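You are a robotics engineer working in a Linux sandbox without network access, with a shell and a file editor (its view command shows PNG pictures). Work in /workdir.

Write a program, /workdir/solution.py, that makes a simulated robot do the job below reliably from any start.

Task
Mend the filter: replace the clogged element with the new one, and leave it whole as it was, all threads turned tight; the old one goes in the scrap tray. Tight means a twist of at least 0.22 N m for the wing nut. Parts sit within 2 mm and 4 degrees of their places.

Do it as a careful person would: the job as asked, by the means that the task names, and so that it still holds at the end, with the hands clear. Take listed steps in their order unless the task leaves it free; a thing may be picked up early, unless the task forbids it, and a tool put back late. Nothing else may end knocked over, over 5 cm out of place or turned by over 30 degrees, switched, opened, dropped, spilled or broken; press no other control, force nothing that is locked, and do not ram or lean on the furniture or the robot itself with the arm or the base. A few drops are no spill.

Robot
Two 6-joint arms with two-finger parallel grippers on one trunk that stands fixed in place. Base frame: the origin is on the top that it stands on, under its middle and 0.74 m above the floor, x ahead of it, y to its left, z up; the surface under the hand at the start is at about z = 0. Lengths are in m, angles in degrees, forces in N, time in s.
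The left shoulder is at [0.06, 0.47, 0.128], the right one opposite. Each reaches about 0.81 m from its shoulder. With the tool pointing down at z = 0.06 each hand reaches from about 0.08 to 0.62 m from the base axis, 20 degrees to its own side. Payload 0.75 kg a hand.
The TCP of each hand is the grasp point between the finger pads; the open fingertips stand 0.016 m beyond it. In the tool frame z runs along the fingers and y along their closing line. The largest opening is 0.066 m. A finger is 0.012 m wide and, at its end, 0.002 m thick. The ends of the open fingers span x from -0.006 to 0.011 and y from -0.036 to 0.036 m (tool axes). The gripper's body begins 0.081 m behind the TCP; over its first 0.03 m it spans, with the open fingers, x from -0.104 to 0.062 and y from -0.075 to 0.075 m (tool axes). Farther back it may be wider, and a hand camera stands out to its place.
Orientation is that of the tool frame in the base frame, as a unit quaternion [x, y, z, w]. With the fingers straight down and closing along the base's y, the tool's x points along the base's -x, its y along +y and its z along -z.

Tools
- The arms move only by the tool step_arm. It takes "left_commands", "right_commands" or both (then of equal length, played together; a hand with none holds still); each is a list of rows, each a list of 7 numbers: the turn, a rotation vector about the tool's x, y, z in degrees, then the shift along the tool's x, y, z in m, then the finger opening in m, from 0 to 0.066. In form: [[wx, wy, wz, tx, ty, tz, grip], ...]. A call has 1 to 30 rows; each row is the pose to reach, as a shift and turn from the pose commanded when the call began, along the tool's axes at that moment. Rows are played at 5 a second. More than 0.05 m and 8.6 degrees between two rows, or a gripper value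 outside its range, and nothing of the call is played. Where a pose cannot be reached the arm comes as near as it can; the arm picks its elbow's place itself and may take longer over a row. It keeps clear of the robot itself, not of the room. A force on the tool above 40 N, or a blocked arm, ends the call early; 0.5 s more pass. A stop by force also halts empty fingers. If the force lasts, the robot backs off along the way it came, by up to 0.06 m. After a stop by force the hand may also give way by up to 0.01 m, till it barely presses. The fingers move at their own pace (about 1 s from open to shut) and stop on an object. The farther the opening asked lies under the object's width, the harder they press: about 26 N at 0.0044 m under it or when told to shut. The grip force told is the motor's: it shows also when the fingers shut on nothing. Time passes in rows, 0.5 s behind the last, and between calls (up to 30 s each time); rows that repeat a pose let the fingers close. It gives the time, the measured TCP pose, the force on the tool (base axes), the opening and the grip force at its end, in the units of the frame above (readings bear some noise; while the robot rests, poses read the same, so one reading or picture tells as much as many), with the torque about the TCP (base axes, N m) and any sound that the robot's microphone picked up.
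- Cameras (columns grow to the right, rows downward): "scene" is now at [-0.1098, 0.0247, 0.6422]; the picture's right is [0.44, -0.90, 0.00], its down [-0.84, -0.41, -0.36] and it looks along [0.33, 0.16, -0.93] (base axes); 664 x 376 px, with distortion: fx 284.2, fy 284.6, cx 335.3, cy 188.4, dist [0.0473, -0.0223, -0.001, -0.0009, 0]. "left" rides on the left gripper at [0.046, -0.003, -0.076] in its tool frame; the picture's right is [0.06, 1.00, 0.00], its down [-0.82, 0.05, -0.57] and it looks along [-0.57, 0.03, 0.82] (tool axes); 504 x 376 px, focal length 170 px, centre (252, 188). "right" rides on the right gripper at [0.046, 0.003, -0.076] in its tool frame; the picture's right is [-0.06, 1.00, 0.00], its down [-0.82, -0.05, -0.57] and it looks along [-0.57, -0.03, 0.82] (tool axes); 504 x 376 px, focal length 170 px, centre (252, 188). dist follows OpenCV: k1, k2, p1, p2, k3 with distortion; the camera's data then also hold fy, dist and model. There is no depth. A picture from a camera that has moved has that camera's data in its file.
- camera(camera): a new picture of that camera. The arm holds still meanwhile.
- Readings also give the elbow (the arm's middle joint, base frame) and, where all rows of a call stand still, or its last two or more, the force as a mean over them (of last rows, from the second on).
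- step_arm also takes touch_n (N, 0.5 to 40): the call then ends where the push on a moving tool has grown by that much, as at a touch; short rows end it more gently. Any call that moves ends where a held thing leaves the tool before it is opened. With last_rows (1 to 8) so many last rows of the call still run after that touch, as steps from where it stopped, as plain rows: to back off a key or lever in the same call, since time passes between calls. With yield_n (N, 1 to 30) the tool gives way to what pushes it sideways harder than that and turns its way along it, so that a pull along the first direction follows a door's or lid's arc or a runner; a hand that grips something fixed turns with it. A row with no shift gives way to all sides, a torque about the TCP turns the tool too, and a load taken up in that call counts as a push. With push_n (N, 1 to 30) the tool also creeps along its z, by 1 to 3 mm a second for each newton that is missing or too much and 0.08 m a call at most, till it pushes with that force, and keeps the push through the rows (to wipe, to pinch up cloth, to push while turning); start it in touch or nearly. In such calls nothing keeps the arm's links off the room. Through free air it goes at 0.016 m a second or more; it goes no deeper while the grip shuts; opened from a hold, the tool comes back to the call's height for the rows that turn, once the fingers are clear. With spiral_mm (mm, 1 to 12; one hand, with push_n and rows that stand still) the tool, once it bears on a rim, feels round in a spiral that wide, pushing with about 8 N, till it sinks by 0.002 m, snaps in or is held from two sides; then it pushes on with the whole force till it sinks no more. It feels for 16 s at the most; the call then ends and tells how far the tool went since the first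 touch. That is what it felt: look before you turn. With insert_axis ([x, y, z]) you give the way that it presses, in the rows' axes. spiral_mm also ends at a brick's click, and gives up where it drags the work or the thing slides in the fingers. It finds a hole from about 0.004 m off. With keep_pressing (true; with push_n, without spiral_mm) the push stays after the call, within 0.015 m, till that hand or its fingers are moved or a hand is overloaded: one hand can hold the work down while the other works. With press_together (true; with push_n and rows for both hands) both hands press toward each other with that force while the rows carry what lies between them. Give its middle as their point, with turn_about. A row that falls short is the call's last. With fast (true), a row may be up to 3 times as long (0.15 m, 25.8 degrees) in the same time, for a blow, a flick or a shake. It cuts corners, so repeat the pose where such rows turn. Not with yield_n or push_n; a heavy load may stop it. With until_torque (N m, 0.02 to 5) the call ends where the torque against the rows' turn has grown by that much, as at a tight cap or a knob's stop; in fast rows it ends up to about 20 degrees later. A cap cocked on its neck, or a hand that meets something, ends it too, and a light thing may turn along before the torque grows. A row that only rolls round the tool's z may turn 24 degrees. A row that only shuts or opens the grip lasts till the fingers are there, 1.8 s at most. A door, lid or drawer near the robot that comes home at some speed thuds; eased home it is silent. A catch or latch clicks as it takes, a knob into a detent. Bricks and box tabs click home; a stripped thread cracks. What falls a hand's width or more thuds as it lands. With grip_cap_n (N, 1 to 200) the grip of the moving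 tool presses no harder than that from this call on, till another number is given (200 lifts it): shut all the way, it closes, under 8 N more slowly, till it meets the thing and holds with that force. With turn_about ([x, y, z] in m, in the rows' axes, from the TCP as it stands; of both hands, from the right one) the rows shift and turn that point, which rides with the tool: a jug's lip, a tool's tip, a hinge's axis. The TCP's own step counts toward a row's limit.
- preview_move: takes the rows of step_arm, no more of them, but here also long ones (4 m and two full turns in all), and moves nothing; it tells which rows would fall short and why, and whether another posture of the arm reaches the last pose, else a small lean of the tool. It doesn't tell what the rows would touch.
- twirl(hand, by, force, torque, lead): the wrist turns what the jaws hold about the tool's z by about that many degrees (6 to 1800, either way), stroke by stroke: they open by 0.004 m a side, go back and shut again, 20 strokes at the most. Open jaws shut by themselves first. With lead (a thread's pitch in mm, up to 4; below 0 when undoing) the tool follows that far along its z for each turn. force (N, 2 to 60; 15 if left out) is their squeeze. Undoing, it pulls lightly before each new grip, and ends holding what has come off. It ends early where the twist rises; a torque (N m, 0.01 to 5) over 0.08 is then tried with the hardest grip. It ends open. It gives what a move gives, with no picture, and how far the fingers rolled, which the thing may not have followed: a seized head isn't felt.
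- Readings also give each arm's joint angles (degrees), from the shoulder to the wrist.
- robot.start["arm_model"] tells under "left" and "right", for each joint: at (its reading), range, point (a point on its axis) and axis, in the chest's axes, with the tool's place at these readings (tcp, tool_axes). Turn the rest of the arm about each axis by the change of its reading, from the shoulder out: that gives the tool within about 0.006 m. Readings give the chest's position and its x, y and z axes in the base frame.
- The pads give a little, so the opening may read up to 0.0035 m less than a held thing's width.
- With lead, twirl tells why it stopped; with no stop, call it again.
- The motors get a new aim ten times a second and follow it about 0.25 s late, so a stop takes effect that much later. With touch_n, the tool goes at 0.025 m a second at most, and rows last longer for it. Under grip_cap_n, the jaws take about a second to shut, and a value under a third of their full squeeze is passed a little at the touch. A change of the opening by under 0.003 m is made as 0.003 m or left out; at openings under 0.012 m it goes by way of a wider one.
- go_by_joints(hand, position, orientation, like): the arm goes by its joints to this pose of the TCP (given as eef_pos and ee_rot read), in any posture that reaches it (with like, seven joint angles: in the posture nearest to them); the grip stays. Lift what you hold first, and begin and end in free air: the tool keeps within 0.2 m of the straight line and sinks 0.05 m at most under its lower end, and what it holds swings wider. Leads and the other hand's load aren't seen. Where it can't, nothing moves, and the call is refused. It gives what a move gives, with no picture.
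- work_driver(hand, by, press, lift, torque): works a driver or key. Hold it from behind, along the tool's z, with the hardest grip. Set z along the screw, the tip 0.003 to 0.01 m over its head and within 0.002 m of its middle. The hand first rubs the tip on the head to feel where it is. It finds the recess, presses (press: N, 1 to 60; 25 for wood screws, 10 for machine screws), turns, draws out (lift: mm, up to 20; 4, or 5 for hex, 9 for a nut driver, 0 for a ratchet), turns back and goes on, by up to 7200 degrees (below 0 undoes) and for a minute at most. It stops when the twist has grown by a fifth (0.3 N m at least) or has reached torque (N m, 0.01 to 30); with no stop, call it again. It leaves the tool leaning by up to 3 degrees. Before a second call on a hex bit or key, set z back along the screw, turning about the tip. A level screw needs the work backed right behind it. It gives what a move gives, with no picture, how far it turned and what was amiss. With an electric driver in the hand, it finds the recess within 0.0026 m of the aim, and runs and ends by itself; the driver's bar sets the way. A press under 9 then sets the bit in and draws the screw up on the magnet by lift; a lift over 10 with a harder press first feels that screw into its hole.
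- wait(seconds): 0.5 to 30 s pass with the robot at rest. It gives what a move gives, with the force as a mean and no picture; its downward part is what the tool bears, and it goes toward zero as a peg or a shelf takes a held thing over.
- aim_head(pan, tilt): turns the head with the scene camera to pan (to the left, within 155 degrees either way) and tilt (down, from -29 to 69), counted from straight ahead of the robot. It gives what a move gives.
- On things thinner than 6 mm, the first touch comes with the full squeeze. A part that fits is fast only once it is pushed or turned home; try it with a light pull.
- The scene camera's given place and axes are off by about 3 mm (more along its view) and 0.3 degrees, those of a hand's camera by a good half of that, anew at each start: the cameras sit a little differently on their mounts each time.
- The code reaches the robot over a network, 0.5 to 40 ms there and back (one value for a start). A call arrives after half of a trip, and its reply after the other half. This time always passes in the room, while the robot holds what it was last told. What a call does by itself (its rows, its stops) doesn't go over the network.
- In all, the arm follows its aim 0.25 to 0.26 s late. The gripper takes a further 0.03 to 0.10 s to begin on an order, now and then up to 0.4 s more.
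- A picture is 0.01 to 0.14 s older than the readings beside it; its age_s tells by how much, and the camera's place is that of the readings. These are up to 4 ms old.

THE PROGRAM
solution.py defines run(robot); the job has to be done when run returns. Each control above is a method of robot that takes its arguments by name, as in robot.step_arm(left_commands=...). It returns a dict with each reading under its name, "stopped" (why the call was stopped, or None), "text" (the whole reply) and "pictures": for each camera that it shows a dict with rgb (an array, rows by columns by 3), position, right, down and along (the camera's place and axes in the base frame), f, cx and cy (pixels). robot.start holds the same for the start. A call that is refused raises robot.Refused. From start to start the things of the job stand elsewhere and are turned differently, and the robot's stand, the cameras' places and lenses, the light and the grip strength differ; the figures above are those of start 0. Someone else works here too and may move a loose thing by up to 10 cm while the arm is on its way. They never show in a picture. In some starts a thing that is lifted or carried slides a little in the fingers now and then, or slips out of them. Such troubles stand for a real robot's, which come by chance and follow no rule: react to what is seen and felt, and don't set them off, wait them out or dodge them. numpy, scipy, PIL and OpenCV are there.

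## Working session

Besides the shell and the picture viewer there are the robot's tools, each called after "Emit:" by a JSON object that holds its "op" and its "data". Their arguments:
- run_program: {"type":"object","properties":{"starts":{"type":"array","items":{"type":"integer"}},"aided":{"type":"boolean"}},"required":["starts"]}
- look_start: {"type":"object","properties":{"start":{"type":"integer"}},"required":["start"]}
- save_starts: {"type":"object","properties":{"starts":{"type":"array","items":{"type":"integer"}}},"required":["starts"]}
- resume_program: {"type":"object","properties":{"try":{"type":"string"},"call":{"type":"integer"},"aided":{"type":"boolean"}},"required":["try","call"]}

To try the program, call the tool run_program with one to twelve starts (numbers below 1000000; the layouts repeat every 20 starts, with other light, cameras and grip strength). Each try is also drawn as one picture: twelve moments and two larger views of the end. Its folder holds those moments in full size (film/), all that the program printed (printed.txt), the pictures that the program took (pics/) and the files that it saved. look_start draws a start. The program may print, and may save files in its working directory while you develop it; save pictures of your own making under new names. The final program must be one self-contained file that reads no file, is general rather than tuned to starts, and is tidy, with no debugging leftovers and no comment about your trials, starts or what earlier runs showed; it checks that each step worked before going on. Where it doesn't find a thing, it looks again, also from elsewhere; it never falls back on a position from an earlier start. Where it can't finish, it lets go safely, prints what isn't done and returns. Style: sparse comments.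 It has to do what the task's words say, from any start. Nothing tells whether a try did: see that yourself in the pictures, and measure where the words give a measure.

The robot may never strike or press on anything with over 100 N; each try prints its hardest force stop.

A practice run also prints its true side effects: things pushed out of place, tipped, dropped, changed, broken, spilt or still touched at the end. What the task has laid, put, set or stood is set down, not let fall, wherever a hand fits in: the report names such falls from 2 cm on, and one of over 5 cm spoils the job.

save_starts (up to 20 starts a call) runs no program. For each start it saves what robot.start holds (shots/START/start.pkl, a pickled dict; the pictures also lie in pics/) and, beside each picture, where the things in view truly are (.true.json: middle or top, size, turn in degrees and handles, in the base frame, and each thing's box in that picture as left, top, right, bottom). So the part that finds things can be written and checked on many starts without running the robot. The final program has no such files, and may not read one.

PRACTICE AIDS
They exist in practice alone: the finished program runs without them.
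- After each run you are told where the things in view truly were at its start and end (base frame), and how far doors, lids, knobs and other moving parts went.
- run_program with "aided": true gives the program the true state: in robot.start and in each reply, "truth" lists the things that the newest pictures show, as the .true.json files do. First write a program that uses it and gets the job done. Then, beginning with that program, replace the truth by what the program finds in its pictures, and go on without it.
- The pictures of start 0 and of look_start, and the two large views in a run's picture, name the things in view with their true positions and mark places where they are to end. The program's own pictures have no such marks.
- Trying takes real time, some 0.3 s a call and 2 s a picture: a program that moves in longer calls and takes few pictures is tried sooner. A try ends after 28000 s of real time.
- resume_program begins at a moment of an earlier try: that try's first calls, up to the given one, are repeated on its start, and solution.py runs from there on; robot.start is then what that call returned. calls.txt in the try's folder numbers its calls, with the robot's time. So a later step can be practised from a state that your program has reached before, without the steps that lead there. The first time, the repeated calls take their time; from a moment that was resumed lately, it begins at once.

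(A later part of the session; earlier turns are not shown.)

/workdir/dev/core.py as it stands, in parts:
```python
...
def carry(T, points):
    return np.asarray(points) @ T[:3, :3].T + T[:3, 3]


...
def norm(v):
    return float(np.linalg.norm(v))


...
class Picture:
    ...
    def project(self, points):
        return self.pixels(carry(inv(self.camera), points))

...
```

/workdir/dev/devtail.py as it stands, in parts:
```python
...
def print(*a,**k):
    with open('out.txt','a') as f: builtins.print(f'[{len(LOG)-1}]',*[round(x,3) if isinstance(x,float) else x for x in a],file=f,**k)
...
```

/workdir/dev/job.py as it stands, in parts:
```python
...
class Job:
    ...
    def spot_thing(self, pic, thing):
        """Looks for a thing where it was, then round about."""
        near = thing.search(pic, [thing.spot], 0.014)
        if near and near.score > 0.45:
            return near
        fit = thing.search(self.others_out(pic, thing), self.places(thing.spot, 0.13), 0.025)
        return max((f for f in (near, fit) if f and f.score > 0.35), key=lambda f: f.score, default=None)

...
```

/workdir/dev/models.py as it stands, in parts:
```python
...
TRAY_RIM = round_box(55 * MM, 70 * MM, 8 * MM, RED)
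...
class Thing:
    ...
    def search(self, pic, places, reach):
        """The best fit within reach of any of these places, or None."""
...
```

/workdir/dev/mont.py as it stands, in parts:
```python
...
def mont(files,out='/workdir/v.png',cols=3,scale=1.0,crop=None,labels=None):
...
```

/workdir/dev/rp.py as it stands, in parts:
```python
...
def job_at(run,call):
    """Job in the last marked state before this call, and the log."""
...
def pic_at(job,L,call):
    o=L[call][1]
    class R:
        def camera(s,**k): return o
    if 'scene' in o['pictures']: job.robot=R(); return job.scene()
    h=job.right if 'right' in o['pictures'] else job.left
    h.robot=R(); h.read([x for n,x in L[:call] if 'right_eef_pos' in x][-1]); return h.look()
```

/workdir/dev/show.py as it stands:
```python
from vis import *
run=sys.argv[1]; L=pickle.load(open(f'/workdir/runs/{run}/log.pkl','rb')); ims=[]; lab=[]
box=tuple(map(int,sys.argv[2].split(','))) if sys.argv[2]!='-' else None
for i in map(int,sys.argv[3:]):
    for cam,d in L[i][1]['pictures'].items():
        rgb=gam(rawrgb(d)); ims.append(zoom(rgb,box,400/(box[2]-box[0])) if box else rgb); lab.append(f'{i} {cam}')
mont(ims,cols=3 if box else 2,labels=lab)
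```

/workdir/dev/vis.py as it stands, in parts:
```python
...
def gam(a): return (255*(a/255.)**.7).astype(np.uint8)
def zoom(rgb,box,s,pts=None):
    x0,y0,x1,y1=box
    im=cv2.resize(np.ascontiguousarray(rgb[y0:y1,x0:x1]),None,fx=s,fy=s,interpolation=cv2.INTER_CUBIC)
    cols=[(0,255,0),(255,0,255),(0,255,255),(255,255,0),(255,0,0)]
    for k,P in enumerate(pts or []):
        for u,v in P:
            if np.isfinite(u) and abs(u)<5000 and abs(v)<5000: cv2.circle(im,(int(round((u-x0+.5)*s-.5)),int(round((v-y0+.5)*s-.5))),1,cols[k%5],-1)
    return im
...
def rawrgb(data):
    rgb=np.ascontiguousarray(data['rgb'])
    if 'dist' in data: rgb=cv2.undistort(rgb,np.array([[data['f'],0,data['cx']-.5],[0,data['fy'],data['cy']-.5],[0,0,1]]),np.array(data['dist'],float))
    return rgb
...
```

Emit:
{"op": "run_program", "data": {"starts": [316,318,312,301,304,306,307,309,310,311,315,302]}}

```text
start 316: the program ran to its end; ended at 570 s after 335 calls; force stops 0; side effects: none; picture: runs/030_start316/film.png
truly, at the start (base frame, m): new element middle [0.169, -0.055, 0.028], turned -115.0 degrees; filter cover middle [0.31, -0.12, 0.067], turned -90.0 degrees; wing nut middle [0.31, -0.12, 0.116], turned -90.0 degrees; scrap tray top [0.299, 0.187, 0.004], turned -75.0 degrees; scrap tray middle [0.299, 0.187, 0.015], turned -75.0 degrees; filter leaflet middle [0.539, -0.113, 0.133], turned -85.0 degrees; gauging probe middle [0.22, 0.37, 0.066], turned -90.0 degrees; probe slide middle [0.359, 0.432, 0.079], slid to 0.0 (shut 0.0, open 0.042); swing arm middle [0.373, 0.447, 0.08], turned to 80.0 degrees (shut 0.0, open 80.0)
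truly, at the end (base frame, m): new element middle [0.31, -0.12, 0.062], turned -117.0 degrees; filter cover middle [0.311, -0.12, 0.067], turned -88.0 degrees; wing nut middle [0.31, -0.12, 0.116], turned 113.0 degrees; clogged element middle [0.301, 0.19, 0.032], turned -46.0 degrees; scrap tray top [0.299, 0.187, 0.004], turned -75.0 degrees; probe slide middle [0.359, 0.432, 0.079], slid to 0.0 (shut 0.0, open 0.042); swing arm middle [0.373, 0.447, 0.08], turned to 80.0 degrees (shut 0.0, open 80.0); gauging probe middle [0.22, 0.37, 0.066], turned -90.0 degrees; probe leaflet middle [0.569, 0.54, 0.133], turned -90.0 degrees; copper test workpiece middle [0.31, 0.73, 0.008], turned -90.0 degrees; scrap tray middle [0.299, 0.187, 0.015], turned -75.0 degrees
truly, parts that move: probe slide slides from 0 (shut) to 42 (open) mm: 0 at the start, 0 to 0 on the way, 0 at the end; swing arm turns from 0 (shut) to 80 (open) degrees: 80 at the start, 80 to 80 on the way, 80 at the end

start 318: the program ran to its end; ended at 499 s after 288 calls; force stops 0; side effects: none; picture: runs/030_start318/film.png
truly, at the start (base frame, m): new element middle [0.369, -0.005, 0.028], turned 35.0 degrees; filter cover middle [0.36, -0.12, 0.067], turned -90.0 degrees; wing nut middle [0.36, -0.12, 0.116], turned -90.0 degrees; scrap tray top [0.248, 0.133, 0.004], turned -62.0 degrees; scrap tray middle [0.248, 0.133, 0.015], turned -62.0 degrees; gauging probe middle [0.27, 0.37, 0.066], turned -90.0 degrees; filter leaflet middle [0.59, -0.21, 0.133], turned -88.0 degrees; probe slide middle [0.409, 0.432, 0.079], slid to 0.0 (shut 0.0, open 0.042); swing arm middle [0.423, 0.447, 0.08], turned to 80.0 degrees (shut 0.0, open 80.0)
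truly, at the end (base frame, m): new element middle [0.36, -0.119, 0.062], turned 36.0 degrees; filter cover middle [0.36, -0.119, 0.067], turned -91.0 degrees; wing nut middle [0.36, -0.12, 0.116], turned -68.0 degrees; clogged element middle [0.246, 0.136, 0.032], turned -45.0 degrees; scrap tray top [0.248, 0.133, 0.004], turned -62.0 degrees; gauging probe middle [0.27, 0.37, 0.066], turned -90.0 degrees; probe slide middle [0.409, 0.432, 0.079], slid to 0.0 (shut 0.0, open 0.042); swing arm middle [0.423, 0.447, 0.08], turned to 80.0 degrees (shut 0.0, open 80.0); copper test workpiece middle [0.36, 0.73, 0.008], turned -90.0 degrees; probe leaflet middle [0.619, 0.54, 0.133], turned -90.0 degrees; scrap tray middle [0.248, 0.133, 0.015], turned -62.0 degrees
truly, parts that move: probe slide slides from 0 (shut) to 42 (open) mm: 0 at the start, 0 to 0 on the way, 0 at the end; swing arm turns from 0 (shut) to 80 (open) degrees: 80 at the start, 80 to 80 on the way, 80 at the end

start 312: the program ran to its end; ended at 545 s after 318 calls; force stops 0; side effects: none; picture: runs/030_start312/film.png
truly, at the start (base frame, m): new element middle [0.14, -0.243, 0.028], turned 174.0 degrees; filter cover middle [0.26, -0.22, 0.067], turned -90.0 degrees; wing nut middle [0.26, -0.22, 0.116], turned -90.0 degrees; scrap tray top [0.39, 0.008, 0.004], turned -82.0 degrees; swing arm middle [0.323, 0.347, 0.08], turned to 80.0 degrees (shut 0.0, open 80.0); probe slide middle [0.309, 0.332, 0.079], slid to 0.0 (shut 0.0, open 0.042); filter leaflet middle [0.441, -0.345, 0.133], turned -92.0 degrees; probe leaflet middle [0.519, 0.44, 0.133], turned -90.0 degrees; gauging probe middle [0.17, 0.27, 0.066], turned -90.0 degrees; copper test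 workpiece middle [0.26, 0.63, 0.008], turned -90.0 degrees
truly, at the end (base frame, m): filter cover middle [0.26, -0.22, 0.067], turned -90.0 degrees; wing nut middle [0.26, -0.22, 0.116], turned -67.0 degrees; clogged element middle [0.393, 0.008, 0.032], turned -81.0 degrees; scrap tray top [0.39, 0.008, 0.004], turned -82.0 degrees; swing arm middle [0.323, 0.347, 0.08], turned to 80.0 degrees (shut 0.0, open 80.0); probe slide middle [0.309, 0.332, 0.079], slid to 0.0 (shut 0.0, open 0.042); filter leaflet middle [0.441, -0.345, 0.133], turned -92.0 degrees; gauging probe middle [0.17, 0.27, 0.066], turned -90.0 degrees; probe leaflet middle [0.519, 0.44, 0.133], turned -90.0 degrees; copper test workpiece middle [0.26, 0.63, 0.008], turned -90.0 degrees
truly, parts that move: swing arm turns from 0 (shut) to 80 (open) degrees: 80 at the start, 80 to 80 on the way, 80 at the end; probe slide slides from 0 (shut) to 42 (open) mm: 0 at the start, 0 to 0 on the way, 0 at the end

start 301: the program ran to its end; ended at 501 s after 294 calls; force stops 0; side effects: none; picture: runs/030_start301/film.png
truly, at the start (base frame, m): new element middle [0.196, -0.11, 0.028], turned 138.0 degrees; filter cover middle [0.36, -0.12, 0.067], turned -90.0 degrees; wing nut middle [0.36, -0.12, 0.116], turned -90.0 degrees; scrap tray top [0.363, 0.004, 0.004], turned 82.0 degrees; swing arm middle [0.423, 0.447, 0.08], turned to 80.0 degrees (shut 0.0, open 80.0); probe slide middle [0.409, 0.432, 0.079], slid to 0.0 (shut 0.0, open 0.042); gauging probe middle [0.27, 0.37, 0.066], turned -90.0 degrees; probe leaflet middle [0.619, 0.54, 0.133], turned -90.0 degrees; scrap tray middle [0.363, 0.004, 0.015], turned 82.0 degrees; filter leaflet middle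 [0.588, -0.115, 0.133], turned -100.0 degrees; copper test workpiece middle [0.36, 0.73, 0.008], turned -90.0 degrees
truly, at the end (base frame, m): filter cover middle [0.36, -0.12, 0.067], turned -90.0 degrees; wing nut middle [0.36, -0.12, 0.116], turned -66.0 degrees; clogged element middle [0.37, 0.005, 0.032], turned -75.0 degrees; scrap tray top [0.363, 0.004, 0.004], turned 82.0 degrees; gauging probe middle [0.27, 0.37, 0.066], turned -90.0 degrees; probe slide middle [0.409, 0.432, 0.079], slid to 0.0 (shut 0.0, open 0.042); swing arm middle [0.423, 0.447, 0.08], turned to 80.0 degrees (shut 0.0, open 80.0); copper test workpiece middle [0.36, 0.73, 0.008], turned -90.0 degrees; probe leaflet middle [0.619, 0.54, 0.133], turned -90.0 degrees
truly, parts that move: swing arm turns from 0 (shut) to 80 (open) degrees: 80 at the start, 80 to 80 on the way, 80 at the end; probe slide slides from 0 (shut) to 42 (open) mm: 0 at the start, 0 to 0 on the way, 0 at the end

start 304: the program ran to its end; ended at 542 s after 310 calls; force stops 0; side effects: none; picture: runs/030_start304/film.png
truly, at the start (base frame, m): new element middle [0.249, 0.005, 0.028], turned 33.0 degrees; filter cover middle [0.31, -0.17, 0.067], turned -90.0 degrees; wing nut middle [0.31, -0.17, 0.116], turned -90.0 degrees; scrap tray top [0.359, -0.039, 0.004], turned -8.0 degrees; swing arm middle [0.373, 0.397, 0.08], turned to 80.0 degrees (shut 0.0, open 80.0); probe slide middle [0.359, 0.382, 0.079], slid to 0.0 (shut 0.0, open 0.042); probe leaflet middle [0.569, 0.49, 0.133], turned -90.0 degrees; gauging probe middle [0.22, 0.32, 0.066], turned -90.0 degrees; copper test workpiece middle [0.31, 0.68, 0.008], turned -90.0 degrees; scrap tray middle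 [0.359, -0.039, 0.015], turned -8.0 degrees; filter leaflet middle [0.56, -0.039, 0.133], turned -95.0 degrees
truly, at the end (base frame, m): filter cover middle [0.31, -0.169, 0.067], turned -91.0 degrees; wing nut middle [0.31, -0.17, 0.116], turned -66.0 degrees; clogged element middle [0.353, -0.039, 0.032], turned -35.0 degrees; scrap tray top [0.359, -0.039, 0.004], turned -8.0 degrees; swing arm middle [0.373, 0.397, 0.08], turned to 80.0 degrees (shut 0.0, open 80.0); probe slide middle [0.359, 0.382, 0.079], slid to 0.0 (shut 0.0, open 0.042); gauging probe middle [0.22, 0.32, 0.066], turned -90.0 degrees; probe leaflet middle [0.569, 0.49, 0.133], turned -90.0 degrees; copper test workpiece middle [0.31, 0.68, 0.008], turned -90.0 degrees
truly, parts that move: swing arm turns from 0 (shut) to 80 (open) degrees: 80 at the start, 80 to 80 on the way, 80 at the end; probe slide slides from 0 (shut) to 42 (open) mm: 0 at the start, 0 to 0 on the way, 0 at the end

start 306: the program ran to its end; ended at 519 s after 303 calls; force stops 0; side effects: none; picture: runs/030_start306/film.png
truly, at the start (base frame, m): new element middle [0.317, -0.024, 0.028], turned 140.0 degrees; filter cover middle [0.31, -0.12, 0.067], turned -90.0 degrees; wing nut middle [0.31, -0.12, 0.116], turned -90.0 degrees; scrap tray top [0.215, 0.08, 0.004], turned -178.0 degrees; scrap tray middle [0.215, 0.08, 0.015], turned -178.0 degrees; filter leaflet middle [0.527, -0.251, 0.133], turned -87.0 degrees; gauging probe middle [0.22, 0.37, 0.066], turned -90.0 degrees; probe slide middle [0.359, 0.432, 0.079], slid to 0.0 (shut 0.0, open 0.042); swing arm middle [0.373, 0.447, 0.08], turned to 80.0 degrees (shut 0.0, open 80.0)
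truly, at the end (base frame, m): new element middle [0.309, -0.12, 0.062], turned 109.0 degrees; filter cover middle [0.309, -0.12, 0.067], turned -79.0 degrees; wing nut middle [0.31, -0.12, 0.116], turned -66.0 degrees; clogged element middle [0.214, 0.086, 0.032], turned -179.0 degrees; scrap tray top [0.215, 0.08, 0.004], turned -178.0 degrees; probe slide middle [0.359, 0.432, 0.079], slid to 0.0 (shut 0.0, open 0.042); swing arm middle [0.373, 0.447, 0.08], turned to 80.0 degrees (shut 0.0, open 80.0); gauging probe middle [0.22, 0.37, 0.066], turned -90.0 degrees; probe leaflet middle [0.569, 0.54, 0.133], turned -90.0 degrees; filter leaflet middle [0.527, -0.251, 0.133], turned -87.0 degrees; copper test workpiece middle [0.31, 0.73, 0.008], turned -90.0 degrees
truly, parts that move: probe slide slides from 0 (shut) to 42 (open) mm: 0 at the start, 0 to 0 on the way, 0 at the end; swing arm turns from 0 (shut) to 80 (open) degrees: 80 at the start, 80 to 80 on the way, 80 at the end

start 307: the program ran to its end; ended at 463 s after 272 calls; force stops 0; side effects: none; picture: runs/030_start307/film.png
truly, at the start (base frame, m): new element middle [0.273, 0.015, 0.028], turned -136.0 degrees; filter cover middle [0.31, -0.17, 0.067], turned -90.0 degrees; wing nut middle [0.31, -0.17, 0.116], turned -90.0 degrees; scrap tray top [0.296, 0.136, 0.004], turned -107.0 degrees; filter leaflet middle [0.506, -0.226, 0.133], turned -80.0 degrees; scrap tray middle [0.296, 0.136, 0.015], turned -107.0 degrees; gauging probe middle [0.22, 0.32, 0.066], turned -90.0 degrees; probe slide middle [0.359, 0.382, 0.079], slid to 0.0 (shut 0.0, open 0.042); swing arm middle [0.373, 0.397, 0.08], turned to 80.0 degrees (shut 0.0, open 80.0)
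truly, at the end (base frame, m): new element middle [0.31, -0.169, 0.062], turned -136.0 degrees; filter cover middle [0.311, -0.17, 0.067], turned -90.0 degrees; wing nut middle [0.31, -0.17, 0.116], turned -65.0 degrees; clogged element middle [0.296, 0.138, 0.032], turned -61.0 degrees; scrap tray top [0.296, 0.136, 0.004], turned -107.0 degrees; swing arm middle [0.373, 0.397, 0.08], turned to 80.0 degrees (shut 0.0, open 80.0); probe slide middle [0.359, 0.382, 0.079], slid to 0.0 (shut 0.0, open 0.042); gauging probe middle [0.22, 0.32, 0.066], turned -90.0 degrees; probe leaflet middle [0.569, 0.49, 0.133], turned -90.0 degrees; copper test workpiece middle [0.31, 0.68, 0.008], turned -90.0 degrees; filter leaflet middle [0.506, -0.226, 0.133], turned -80.0 degrees; scrap tray middle [0.296, 0.136, 0.015], turned -107.0 degrees
truly, parts that move: probe slide slides from 0 (shut) to 42 (open) mm: 0 at the start, 0 to 0 on the way, 0 at the end; swing arm turns from 0 (shut) to 80 (open) degrees: 80 at the start, 80 to 80 on the way, 80 at the end

start 309: the program ran to its end; ended at 535 s after 317 calls; force stops 0; side effects: none; picture: runs/030_start309/film.png
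truly, at the start (base frame, m): new element middle [0.223, 0.072, 0.028], turned 132.0 degrees; filter cover middle [0.36, -0.12, 0.067], turned -90.0 degrees; wing nut middle [0.36, -0.12, 0.116], turned -90.0 degrees; scrap tray top [0.383, 0.057, 0.004], turned -173.0 degrees; scrap tray middle [0.383, 0.057, 0.015], turned -173.0 degrees; filter leaflet middle [0.599, -0.151, 0.133], turned -94.0 degrees; gauging probe middle [0.27, 0.37, 0.066], turned -90.0 degrees; probe slide middle [0.409, 0.432, 0.079], slid to 0.0 (shut 0.0, open 0.042); swing arm middle [0.423, 0.447, 0.08], turned to 80.0 degrees (shut 0.0, open 80.0)
truly, at the end (base frame, m): new element middle [0.36, -0.12, 0.062], turned 100.0 degrees; filter cover middle [0.36, -0.12, 0.067], turned -90.0 degrees; wing nut middle [0.36, -0.12, 0.116], turned 115.0 degrees; clogged element middle [0.388, 0.056, 0.032], turned -90.0 degrees; scrap tray top [0.383, 0.057, 0.004], turned -173.0 degrees; gauging probe middle [0.27, 0.37, 0.066], turned -90.0 degrees; probe slide middle [0.409, 0.432, 0.079], slid to 0.0 (shut 0.0, open 0.042); swing arm middle [0.423, 0.447, 0.08], turned to 80.0 degrees (shut 0.0, open 80.0); copper test workpiece middle [0.36, 0.73, 0.008], turned -90.0 degrees; probe leaflet middle [0.619, 0.54, 0.133], turned -90.0 degrees
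truly, parts that move: probe slide slides from 0 (shut) to 42 (open) mm: 0 at the start, 0 to 0 on the way, 0 at the end; swing arm turns from 0 (shut) to 80 (open) degrees: 80 at the start, 80 to 80 on the way, 80 at the end

start 310: the program ran to its end; ended at 506 s after 297 calls; force stops 0; side effects: none; picture: runs/030_start310/film.png
truly, at the start (base frame, m): new element middle [0.122, -0.027, 0.028], turned -24.0 degrees; filter cover middle [0.31, -0.07, 0.067], turned -90.0 degrees; wing nut middle [0.31, -0.07, 0.116], turned -90.0 degrees; scrap tray top [0.207, 0.196, 0.004], turned -58.0 degrees; scrap tray middle [0.207, 0.196, 0.015], turned -58.0 degrees; filter leaflet middle [0.534, 0.001, 0.133], turned -96.0 degrees; gauging probe middle [0.22, 0.42, 0.066], turned -90.0 degrees; probe slide middle [0.359, 0.482, 0.079], slid to 0.0 (shut 0.0, open 0.042); swing arm middle [0.373, 0.497, 0.08], turned to 80.0 degrees (shut 0.0, open 80.0)
truly, at the end (base frame, m): filter cover middle [0.31, -0.071, 0.067], turned -82.0 degrees; wing nut middle [0.31, -0.07, 0.116], turned -66.0 degrees; clogged element middle [0.207, 0.199, 0.032], turned -91.0 degrees; scrap tray top [0.207, 0.196, 0.004], turned -58.0 degrees; gauging probe middle [0.22, 0.42, 0.066], turned -90.0 degrees; probe slide middle [0.359, 0.482, 0.079], slid to 0.0 (shut 0.0, open 0.042); swing arm middle [0.373, 0.497, 0.08], turned to 80.0 degrees (shut 0.0, open 80.0); probe leaflet middle [0.569, 0.59, 0.133], turned -90.0 degrees; scrap tray middle [0.207, 0.196, 0.015], turned -58.0 degrees; copper test workpiece middle [0.31, 0.78, 0.008], turned -90.0 degrees
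truly, parts that move: probe slide slides from 0 (shut) to 42 (open) mm: 0 at the start, 0 to 0 on the way, 0 at the end; swing arm turns from 0 (shut) to 80 (open) degrees: 80 at the start, 80 to 80 on the way, 80 at the end

start 311: the program ran to its end; ended at 708 s after 598 calls; force stops 0; side effects: none; picture: runs/030_start311/film.png
truly, at the start (base frame, m): new element middle [0.358, 0.023, 0.028], turned 34.0 degrees; filter cover middle [0.36, -0.12, 0.067], turned -90.0 degrees; wing nut middle [0.36, -0.12, 0.116], turned -90.0 degrees; scrap tray top [0.163, 0.007, 0.004], turned -69.0 degrees; scrap tray middle [0.163, 0.007, 0.015], turned -69.0 degrees; gauging probe middle [0.27, 0.37, 0.066], turned -90.0 degrees; filter leaflet middle [0.6, -0.082, 0.133], turned -85.0 degrees; probe slide middle [0.409, 0.432, 0.079], slid to 0.0 (shut 0.0, open 0.042); swing arm middle [0.423, 0.447, 0.08], turned to 80.0 degrees (shut 0.0, open 80.0)
truly, at the end (base frame, m): new element middle [0.359, -0.12, 0.062], turned 48.0 degrees; element collar middle [0.36, -0.12, 0.095], turned -92.0 degrees; filter cover middle [0.398, -0.26, 0.039], turned -93.0 degrees; wing nut middle [0.279, -0.24, 0.01], turned 87.0 degrees; clogged element middle [0.164, 0.007, 0.032], turned -95.0 degrees; scrap tray top [0.163, 0.007, 0.004], turned -69.0 degrees; gauging probe middle [0.27, 0.37, 0.066], turned -90.0 degrees; probe slide middle [0.409, 0.432, 0.079], slid to 0.0 (shut 0.0, open 0.042); swing arm middle [0.423, 0.447, 0.08], turned to 80.0 degrees (shut 0.0, open 80.0); copper test workpiece middle [0.36, 0.73, 0.008], turned -90.0 degrees; probe leaflet middle [0.619, 0.54, 0.133], turned -90.0 degrees
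truly, parts that move: probe slide slides from 0 (shut) to 42 (open) mm: 0 at the start, 0 to 0 on the way, 0 at the end; swing arm turns from 0 (shut) to 80 (open) degrees: 80 at the start, 80 to 80 on the way, 80 at the end

start 315: the program ran to its end; ended at 510 s after 301 calls; force stops 0; side effects: none; picture: runs/030_start315/film.png
truly, at the start (base frame, m): new element middle [0.337, -0.008, 0.028], turned 123.0 degrees; filter cover middle [0.36, -0.12, 0.067], turned -90.0 degrees; wing nut middle [0.36, -0.12, 0.116], turned -90.0 degrees; scrap tray top [0.252, 0.154, 0.004], turned -86.0 degrees; scrap tray middle [0.252, 0.154, 0.015], turned -86.0 degrees; gauging probe middle [0.27, 0.37, 0.066], turned -90.0 degrees; filter leaflet middle [0.608, -0.124, 0.133], turned -86.0 degrees; probe slide middle [0.409, 0.432, 0.079], slid to 0.0 (shut 0.0, open 0.042)
truly, at the end (base frame, m): new element middle [0.36, -0.119, 0.062], turned 123.0 degrees; filter cover middle [0.36, -0.12, 0.067], turned -90.0 degrees; wing nut middle [0.36, -0.12, 0.116], turned 116.0 degrees; clogged element middle [0.251, 0.156, 0.032], turned -58.0 degrees; scrap tray top [0.252, 0.154, 0.004], turned -86.0 degrees; gauging probe middle [0.27, 0.37, 0.066], turned -90.0 degrees; probe slide middle [0.409, 0.432, 0.079], slid to 0.0 (shut 0.0, open 0.042); swing arm middle [0.423, 0.447, 0.08], turned to 80.0 degrees (shut 0.0, open 80.0); copper test workpiece middle [0.36, 0.73, 0.008], turned -90.0 degrees; probe leaflet middle [0.619, 0.54, 0.133], turned -90.0 degrees; scrap tray middle [0.252, 0.154, 0.015], turned -86.0 degrees
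truly, parts that move: probe slide slides from 0 (shut) to 42 (open) mm: 0 at the start, 0 to 0 on the way, 0 at the end; swing arm turns from 0 (shut) to 80 (open) degrees: 80 at the start, 80 to 80 on the way, 80 at the end

start 302: the program ran to its end; ended at 535 s after 307 calls; force stops 0; side effects: none; picture: runs/030_start302/film.png
truly, at the start (base frame, m): new element middle [0.099, -0.188, 0.028], turned 12.0 degrees; filter cover middle [0.26, -0.22, 0.067], turned -90.0 degrees; wing nut middle [0.26, -0.22, 0.116], turned -90.0 degrees; scrap tray top [0.155, 0.072, 0.004], turned -112.0 degrees; probe leaflet middle [0.519, 0.44, 0.133], turned -90.0 degrees; swing arm middle [0.323, 0.347, 0.08], turned to 80.0 degrees (shut 0.0, open 80.0); probe slide middle [0.309, 0.332, 0.079], slid to 0.0 (shut 0.0, open 0.042); copper test workpiece middle [0.26, 0.63, 0.008], turned -90.0 degrees; gauging probe middle [0.17, 0.27, 0.066], turned -90.0 degrees; filter leaflet middle [0.454, -0.111, 0.133], turned -92.0 degrees
truly, at the end (base frame, m): filter cover middle [0.259, -0.22, 0.067], turned -71.0 degrees; wing nut middle [0.26, -0.22, 0.116], turned -71.0 degrees; clogged element middle [0.158, 0.073, 0.032], turned -95.0 degrees; scrap tray top [0.155, 0.072, 0.004], turned -112.0 degrees; swing arm middle [0.323, 0.347, 0.08], turned to 80.0 degrees (shut 0.0, open 80.0); probe slide middle [0.309, 0.332, 0.079], slid to 0.0 (shut 0.0, open 0.042); gauging probe middle [0.17, 0.27, 0.066], turned -90.0 degrees; probe leaflet middle [0.519, 0.44, 0.133], turned -90.0 degrees; copper test workpiece middle [0.26, 0.63, 0.008], turned -90.0 degrees
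truly, parts that move: swing arm turns from 0 (shut) to 80 (open) degrees: 80 at the start, 80 to 80 on the way, 80 at the end; probe slide slides from 0 (shut) to 42 (open) mm: 0 at the start, 0 to 0 on the way, 0 at the end
```

```bash
cd /workdir && for d in runs/030_*; do r=$(basename $d); echo "## $r"; W=140 ./o $r "Trouble|Not done|Traceback|spiral" | head -5; done; W=170 ./o 030_start311 | sed -n '/closed collar/,$p' | sed -n 14,75p
```

```text
## 030_start301
## 030_start302
## 030_start304
[113] Trouble: the collar slipped out of the fingers.
[160] Trouble: the collar slipped out of the fingers.
[187] Trouble: the cover isn't where it was.
## 030_start306
[118] Trouble: the clogged element isn't to be seen on the rod.
## 030_start307
## 030_start309
## 030_start310
## 030_start311
[598] Not done: the cover isn't fitted; the wing nut isn't fitted; the wing nut isn't tight.
## 030_start312
[180] Trouble: the collar slipped out of the fingers.
## 030_start315
[96] Trouble: the wing nut slipped out of the fingers.
## 030_start316
[193] Trouble: the cover slipped out of the fingers.
[235] Trouble: the right hand doesn't get to its place.
## 030_start318
[141] load new element 0.53 [-0.94 0.16 0.37 0.31 -0.61 -0. ] 0.76 [-3.2 0.3 3.5 0.27 0.18 -0. ]
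[142] lowered [ 1.35 1.33 -0.8 ] [-2.3, -3.4, 10.9]
[148] seen new element 0.72 0.68 [ 0.05 -1.54 0. ] [ 162.05 -196.6 0.78 -0.06 0.04 0. ]
[150] seen new element 0.82 0.71 [0.16 1.1 0. ] [ 162.16 -195.46 -0.73 0.03 0.15 0. ]
[152] closed new element 0.04 0.04 [-0.98 -0.3 48.4 ]
[155] load new element 0.63 [ 0.13 0.27 -0.39 0.17 0.08 -0. ] 0.63 [-0.16 0.25 -0.28 0.87 -1.02 0. ]
[156] aimed [ -0.38 -0.35 120.3 ] [-0.21 0.16 -0.39]
[157] lowered [ 0.01 -0.01 -6.22] [1.2, 0.9, 3.2]
[158] lowered [1.04 0.84 3.47] [-2.9, -4.7, 13.8]
[159] lowered [1.05 0.73 3.39] [1.6, 0.4, 16.4]
[161] lowered [0.75 0.73 3.3 ] [-5.1, -6.2, -0.1]
[162] load new element 0.53 [ 1.53 -0.02 0.56 -0.16 -0.22 -0. ] 0.75 [ 0.36 -0.39 4.61 -0.65 0.31 0. ]
[166] on rod new element 0.77 0.7 [-0.28 -0.73 34.34 0.21 0.04 -0. ]
[170] seen collar 0.85 0.94 [-1.75 -0.87 0. ] [ 220.28 -115.9 -1.46 0. 0. 0. ]
[172] seen collar 0.83 0.74 [ 0.49 -0.73 0. ] [ 220.77 -116.63 -1.63 -0.02 0.01 -0. ]
[174] closed collar 0.033 0.033 [ 1.12 -0.69 16.57]
[177] load collar 0.86 [-1.22 0.02 0.34 -0.03 -0.03 0. ] 0.86 [-1.42 0. 0.79 -0.11 -0.4 0. ]
[184] aimed [ 0.88 0.16 123.04] [-0.06 -0.04 0.44]
[185] lowered [-0.46 -0.33 -5.15] [1.2, 1.3, 2.1]
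[186] lowered [-0.16 0.25 -2.48] [4.0, 4.5, 9.5]
[190] on rod collar 0.8 0.68 [-0.47 -0.98 89.14 0.01 0. -0. ]
[194] seen cover 0.55 0.59 [ 17.55 -131.58 0. ] [ 399.53 -254.65 -0.14 -0.05 0.2 -0. ]
[197] seen cover 0.69 0.54 [ 17.17 -132. 0. ] [ 399.88 -254.74 0.31 -0.08 0.19 -0. ]
[200] seen cover 0.5 0.58 [ 17.65 -131.48 0. ] [ 399.81 -254.41 -0.17 -0. 0.14 -0. ]
[203] seen cover 0.52 0.62 [ 17.14 -131.89 0. ] [ 399.67 -254.65 -0.08 0.02 0.2 -0. ]
[206] seen cover 0.47 0.57 [ 17.08 -131.67 0. ] [ 399.53 -254.4 -0.22 0.01 0.08 -0. ]
[209] seen cover 0.68 0.59 [ 17.36 -131.63 0. ] [ 399.99 -254.37 0.76 -0.13 0.25 -0. ]
[212] seen cover 0.47 0.62 [ 17.04 -131.93 0. ] [ 399.73 -254.62 -0.25 0.01 0.12 -0. ]
[215] seen cover 0.49 0.6 [ 16.99 -131.69 0. ] [ 399.58 -254.42 -0.13 -0.02 0.12 -0. ]
[218] seen cover 0.5 0.59 [ 17.16 -131.85 0. ] [ 399.68 -254.62 -0.11 0.02 0.17 -0. ]
[221] seen cover 0.49 0.65 [ 16.97 -132.1 0. ] [ 399.5 -254.74 -0.16 0.04 0.2 -0. ]
[224] seen cover 0.51 0.66 [ 16.91 -132.02 0. ] [ 399.41 -254.75 0.14 0.06 0.1 -0. ]
[227] seen cover 0.49 0.54 [ 17.33 -131.62 0. ] [ 399.61 -254.54 -0.01 0.02 0.12 -0. ]
[230] seen cover 0.49 0.58 [ 17.38 -131.73 0. ] [ 399.78 -254.5 -0.08 0.01 0.17 -0. ]
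[233] seen cover 0.49 0.64 [ 16.97 -131.97 0. ] [ 399.49 -254.65 0.15 0.08 0.12 -0. ]
[236] seen cover 0.48 0.61 [ 17.24 -131.68 0. ] [ 399.51 -254.67 -0.41 -0.03 0.1 -0. ]
[239] seen cover 0.47 0.61 [ 17.07 -131.84 0. ] [ 399.59 -254.6 -0.34 -0.02 0.06 -0. ]
[242] seen cover 0.45 0.58 [ 17.24 -131.65 0. ] [ 399.43 -254.61 -0.12 0.01 0.05 -0. ]
[245] seen cover 0.49 0.65 [ 17.04 -131.83 0. ] [ 399.48 -254.59 -0.23 0.01 0.07 0. ]
[248] seen cover 0.45 0.55 [ 17.37 -131.54 0. ] [ 399.56 -254.54 -0.11 -0. 0.06 -0. ]
[251] seen cover 0.48 0.58 [ 16.99 -131.9 0. ] [ 399.59 -254.59 -0.25 0.03 0.14 -0. ]
[254] seen cover 0.49 0.58 [ 16.92 -131.87 0. ] [ 399.29 -254.68 -0.21 0.02 0.1 -0. ]
[257] seen cover 0.5 0.65 [ 17. -131.79 0. ] [ 399.53 -254.54 0. 0.03 0.11 -0. ]
[260] seen cover 0.5 0.58 [ 17.07 -131.84 0. ] [ 399.56 -254.63 -0.1 0.01 0.12 -0. ]
[263] seen cover 0.51 0.66 [ 17.18 -131.85 0. ] [ 399.66 -254.62 -0.3 -0.01 0.19 -0. ]
[266] seen cover 0.52 0.63 [ 17.05 -131.95 0. ] [ 399.67 -254.64 0.01 0.03 0.1 -0. ]
[269] seen cover 0.52 0.64 [ 17.14 -131.76 0. ] [ 399.79 -254.43 -0.17 0.01 0.17 -0. ]
[272] seen cover 0.5 0.62 [ 17. -131.79 0. ] [ 399.57 -254.55 -0.14 0.01 0.22 -0. ]
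[275] seen cover 0.51 0.6 [ 17.35 -131.67 0. ] [ 399.68 -254.5 0.01 0.04 0.13 -0. ]
[278] seen cover 0.66 0.56 [ 17.25 -131.66 0. ] [ 400. -254.37 0.72 -0.1 0.2 -0. ]
[281] seen cover 0.51 0.59 [ 16.66 -131.84 0. ] [ 399.46 -254.63 -0.22 -0.08 0.11 -0. ]
[284] seen cover 0.5 0.57 [ 17.41 -131.66 0. ] [ 399.69 -254.54 -0.09 0. 0.13 -0. ]
[287] seen cover 0.46 0.55 [ 17.32 -131.58 0. ] [ 399.52 -254.45 0.17 0.05 0.05 -0. ]
[290] seen cover 0.48 0.61 [ 17.34 -131.45 0. ] [ 399.8 -254.21 -0.17 -0.01 0.15 -0. ]
[293] seen cover 0.49 0.62 [ 16.63 -131.85 0. ] [ 399.22 -254.57 0.24 0.07 0.09 -0. ]
[296] seen cover 0.52 0.6 [ 16.82 -131.82 0. ] [ 399.56 -254.59 -0.16 -0.03 0.19 -0. ]
[299] seen cover 0.51 0.58 [ 17.35 -131.64 0. ] [ 399.64 -254.58 -0.07 -0. 0.16 -0. ]
[302] seen cover 0.51 0.59 [ 17.1 -131.87 0. ] [ 399.55 -254.63 -0.01 0.02 0.12 -0. ]
[305] seen cover 0.5 0.55 [ 17.32 -131.86 0. ] [ 399.61 -254.65 -0.04 0.01 0.14 -0. ]
[308] seen cover 0.49 0.64 [ 17.07 -131.81 0. ] [ 399.69 -254.67 -0.15 -0.01 0.01 -0. ]
[311] seen cover 0.47 0.55 [ 16.91 -131.9 0. ] [ 399.54 -254.65 -0.22 -0.03 0.01 -0. ]
[314] seen cover 0.48 0.59 [ 16.83 -131.86 0. ] [ 399.5 -254.65 -0.17 -0.01 0.01 -0. ]
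```

```bash
cd /workdir && grep -E "survey cover" runs/030_start311/out.txt | head -9 | cut -c1-120; grep "park" runs/030_start311/out.txt | cut -c1-120; ./py dev/show.py 030_start311 - 192 194 195 197
```

```text
[109] survey cover (0.3791177366222292, array([-20.37, 133.1 ,   0.18]))
[116] survey cover None
[123] survey cover None
[130] survey cover None
[139] survey cover None
[146] survey cover None
[168] survey cover (0.4160137326438341, array([-19.19, 131.91,   0.02]))
[192] survey cover (0.5126621609196511, array([-19.9 , 132.  ,   0.31]))
[195] survey cover (0.5017579806382146, array([-16.7 , 131.97,   0.39]))
[83] park wing nut [ 0.28 -0.24  0.  ] 90.0 -0.0 -0.003
[96] park cover [ 0.4  -0.26  0.  ] -269.999 -0.0 -0.341
[109] park collar [ 0.22 -0.12  0.  ] -270.0 -0.0 -0.16
[139] park new element [ 0.16 -0.2   0.  ] 74.985 0.0 14.958
```

View /workdir/v.png

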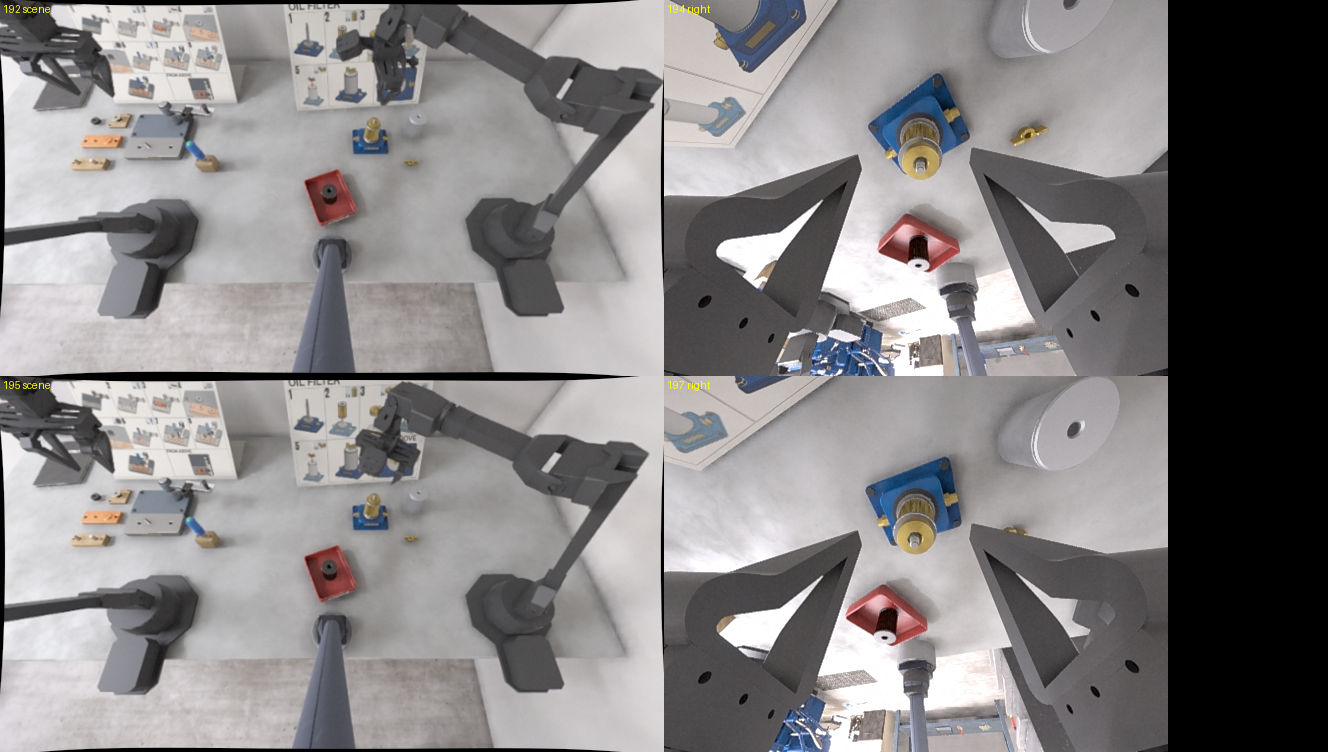

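```bash
cd /workdir && ./py - <<'EOF'
import glob,re,numpy as np,collections
st=collections.defaultdict(list)
for d in sorted(glob.glob('runs/02[3689]_*')+glob.glob('runs/030_*')):
    shown=0
    for l in open(d+'/out.txt'):
        m=re.match(r'\[(\d+)\] survey ([a-z ]+?) (None|\((.*), array\(\[(.*)\]\)\))',l)
        if not m: continue
        if m.group(3)=='None': st[m.group(2)].append(0); continue
        s=float(m.group(4)); v=np.array(eval(m.group(5)))
        far=np.linalg.norm(v[:2])>15
        st[m.group(2)].append(0 if far else s)
        if far and shown<4: shown+=1; print(d[5:],m.group(1),m.group(2),round(s,2),v[:2].round())
for k,v in st.items(): v=np.array(v); print(k,len(v),'miss',(v==0).mean().round(2),np.percentile(v[v>0],[1,10,50,90]).round(2))
EOF
```

```text
023_start112 359 wing nut 0.54 [-9. 31.]
028_start209 137 cover 0.64 [-88.  99.]
028_start209 156 scrap tray 0.48 [ 14. -46.]
028_start209 156 cover 0.6 [ 84. -95.]
028_start209 182 scrap tray 0.52 [-5. 26.]
030_start304 166 cover 0.46 [117.  89.]
030_start309 157 clogged element 0.37 [-57.  33.]
030_start309 164 cover 0.61 [-81.  76.]
030_start311 109 cover 0.38 [-20. 133.]
030_start311 168 cover 0.42 [-19. 132.]
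030_start311 192 cover 0.51 [-20. 132.]
030_start311 195 cover 0.5 [-17. 132.]
030_start312 139 new element 0.68 [-39. -57.]
030_start316 142 cover 0.4 [-19. 136.]
scrap tray 628 miss 0.02 [0.62 0.74 0.76 0.8 ]
new element 271 miss 0.05 [0.55 0.6  0.67 0.72]
wing nut 532 miss 0.11 [0.54 0.56 0.59 0.66]
cover 429 miss 0.4 [0.41 0.45 0.54 0.67]
collar 215 miss 0.07 [0.72 0.75 0.78 0.81]
clogged element 427 miss 0.06 [0.76 0.81 0.84 0.88]
```

```bash
cd /workdir && cat > dev/t10.py <<'EOF'
from rp import *
ims=[];lab=[]
for run,c,name in (('028_start209',137,'cover'),('028_start209',156,'tray'),('030_start304',166,'cover'),('030_start309',164,'cover'),('030_start316',142,'cover'),('030_start311',192,'cover')):
    job,L=job_at(run,c); pic=pic_at(job,L,c); t=getattr(job,name)
    near=t.search(pic,[t.spot],0.014); fit=job.spot_thing(pic,t)
    print(run,c,near and (near.score,near.share),fit and (fit.score,fit.share))
    old=pic.project(carry(t.pose,t.hull if name!='tray' else TRAY_RIM[:,:3]))
    ims.append(zoom(gam(rawrgb(pic.data)),(250,60,520,260),1.6,[old,fit.uv] if fit else [old])); lab.append(f'{run} {c}')
mont(ims,cols=3,labels=lab)
EOF
./py dev/t10.py
```

```text
028_start209 137 (0.44546450611764804, 0.40784120559692383) (0.6385693751148824, 0.3898705542087555)
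028_start209 156 (0.4230920783459279, 0.36764705181121826) (0.4846932411492754, 0.3632216453552246)
030_start304 166 (0.44458501935177935, 0.3064614236354828) (0.46090290424109503, 0.4881759583950043)
030_start309 164 (0.31119880305167946, 0.329452782869339) (0.6069898255235469, 0.4419651925563812)
030_start316 142 None (0.3956064199758433, 0.41383591294288635)
030_start311 192 None (0.5126621609196511, 0.3563406765460968)
```

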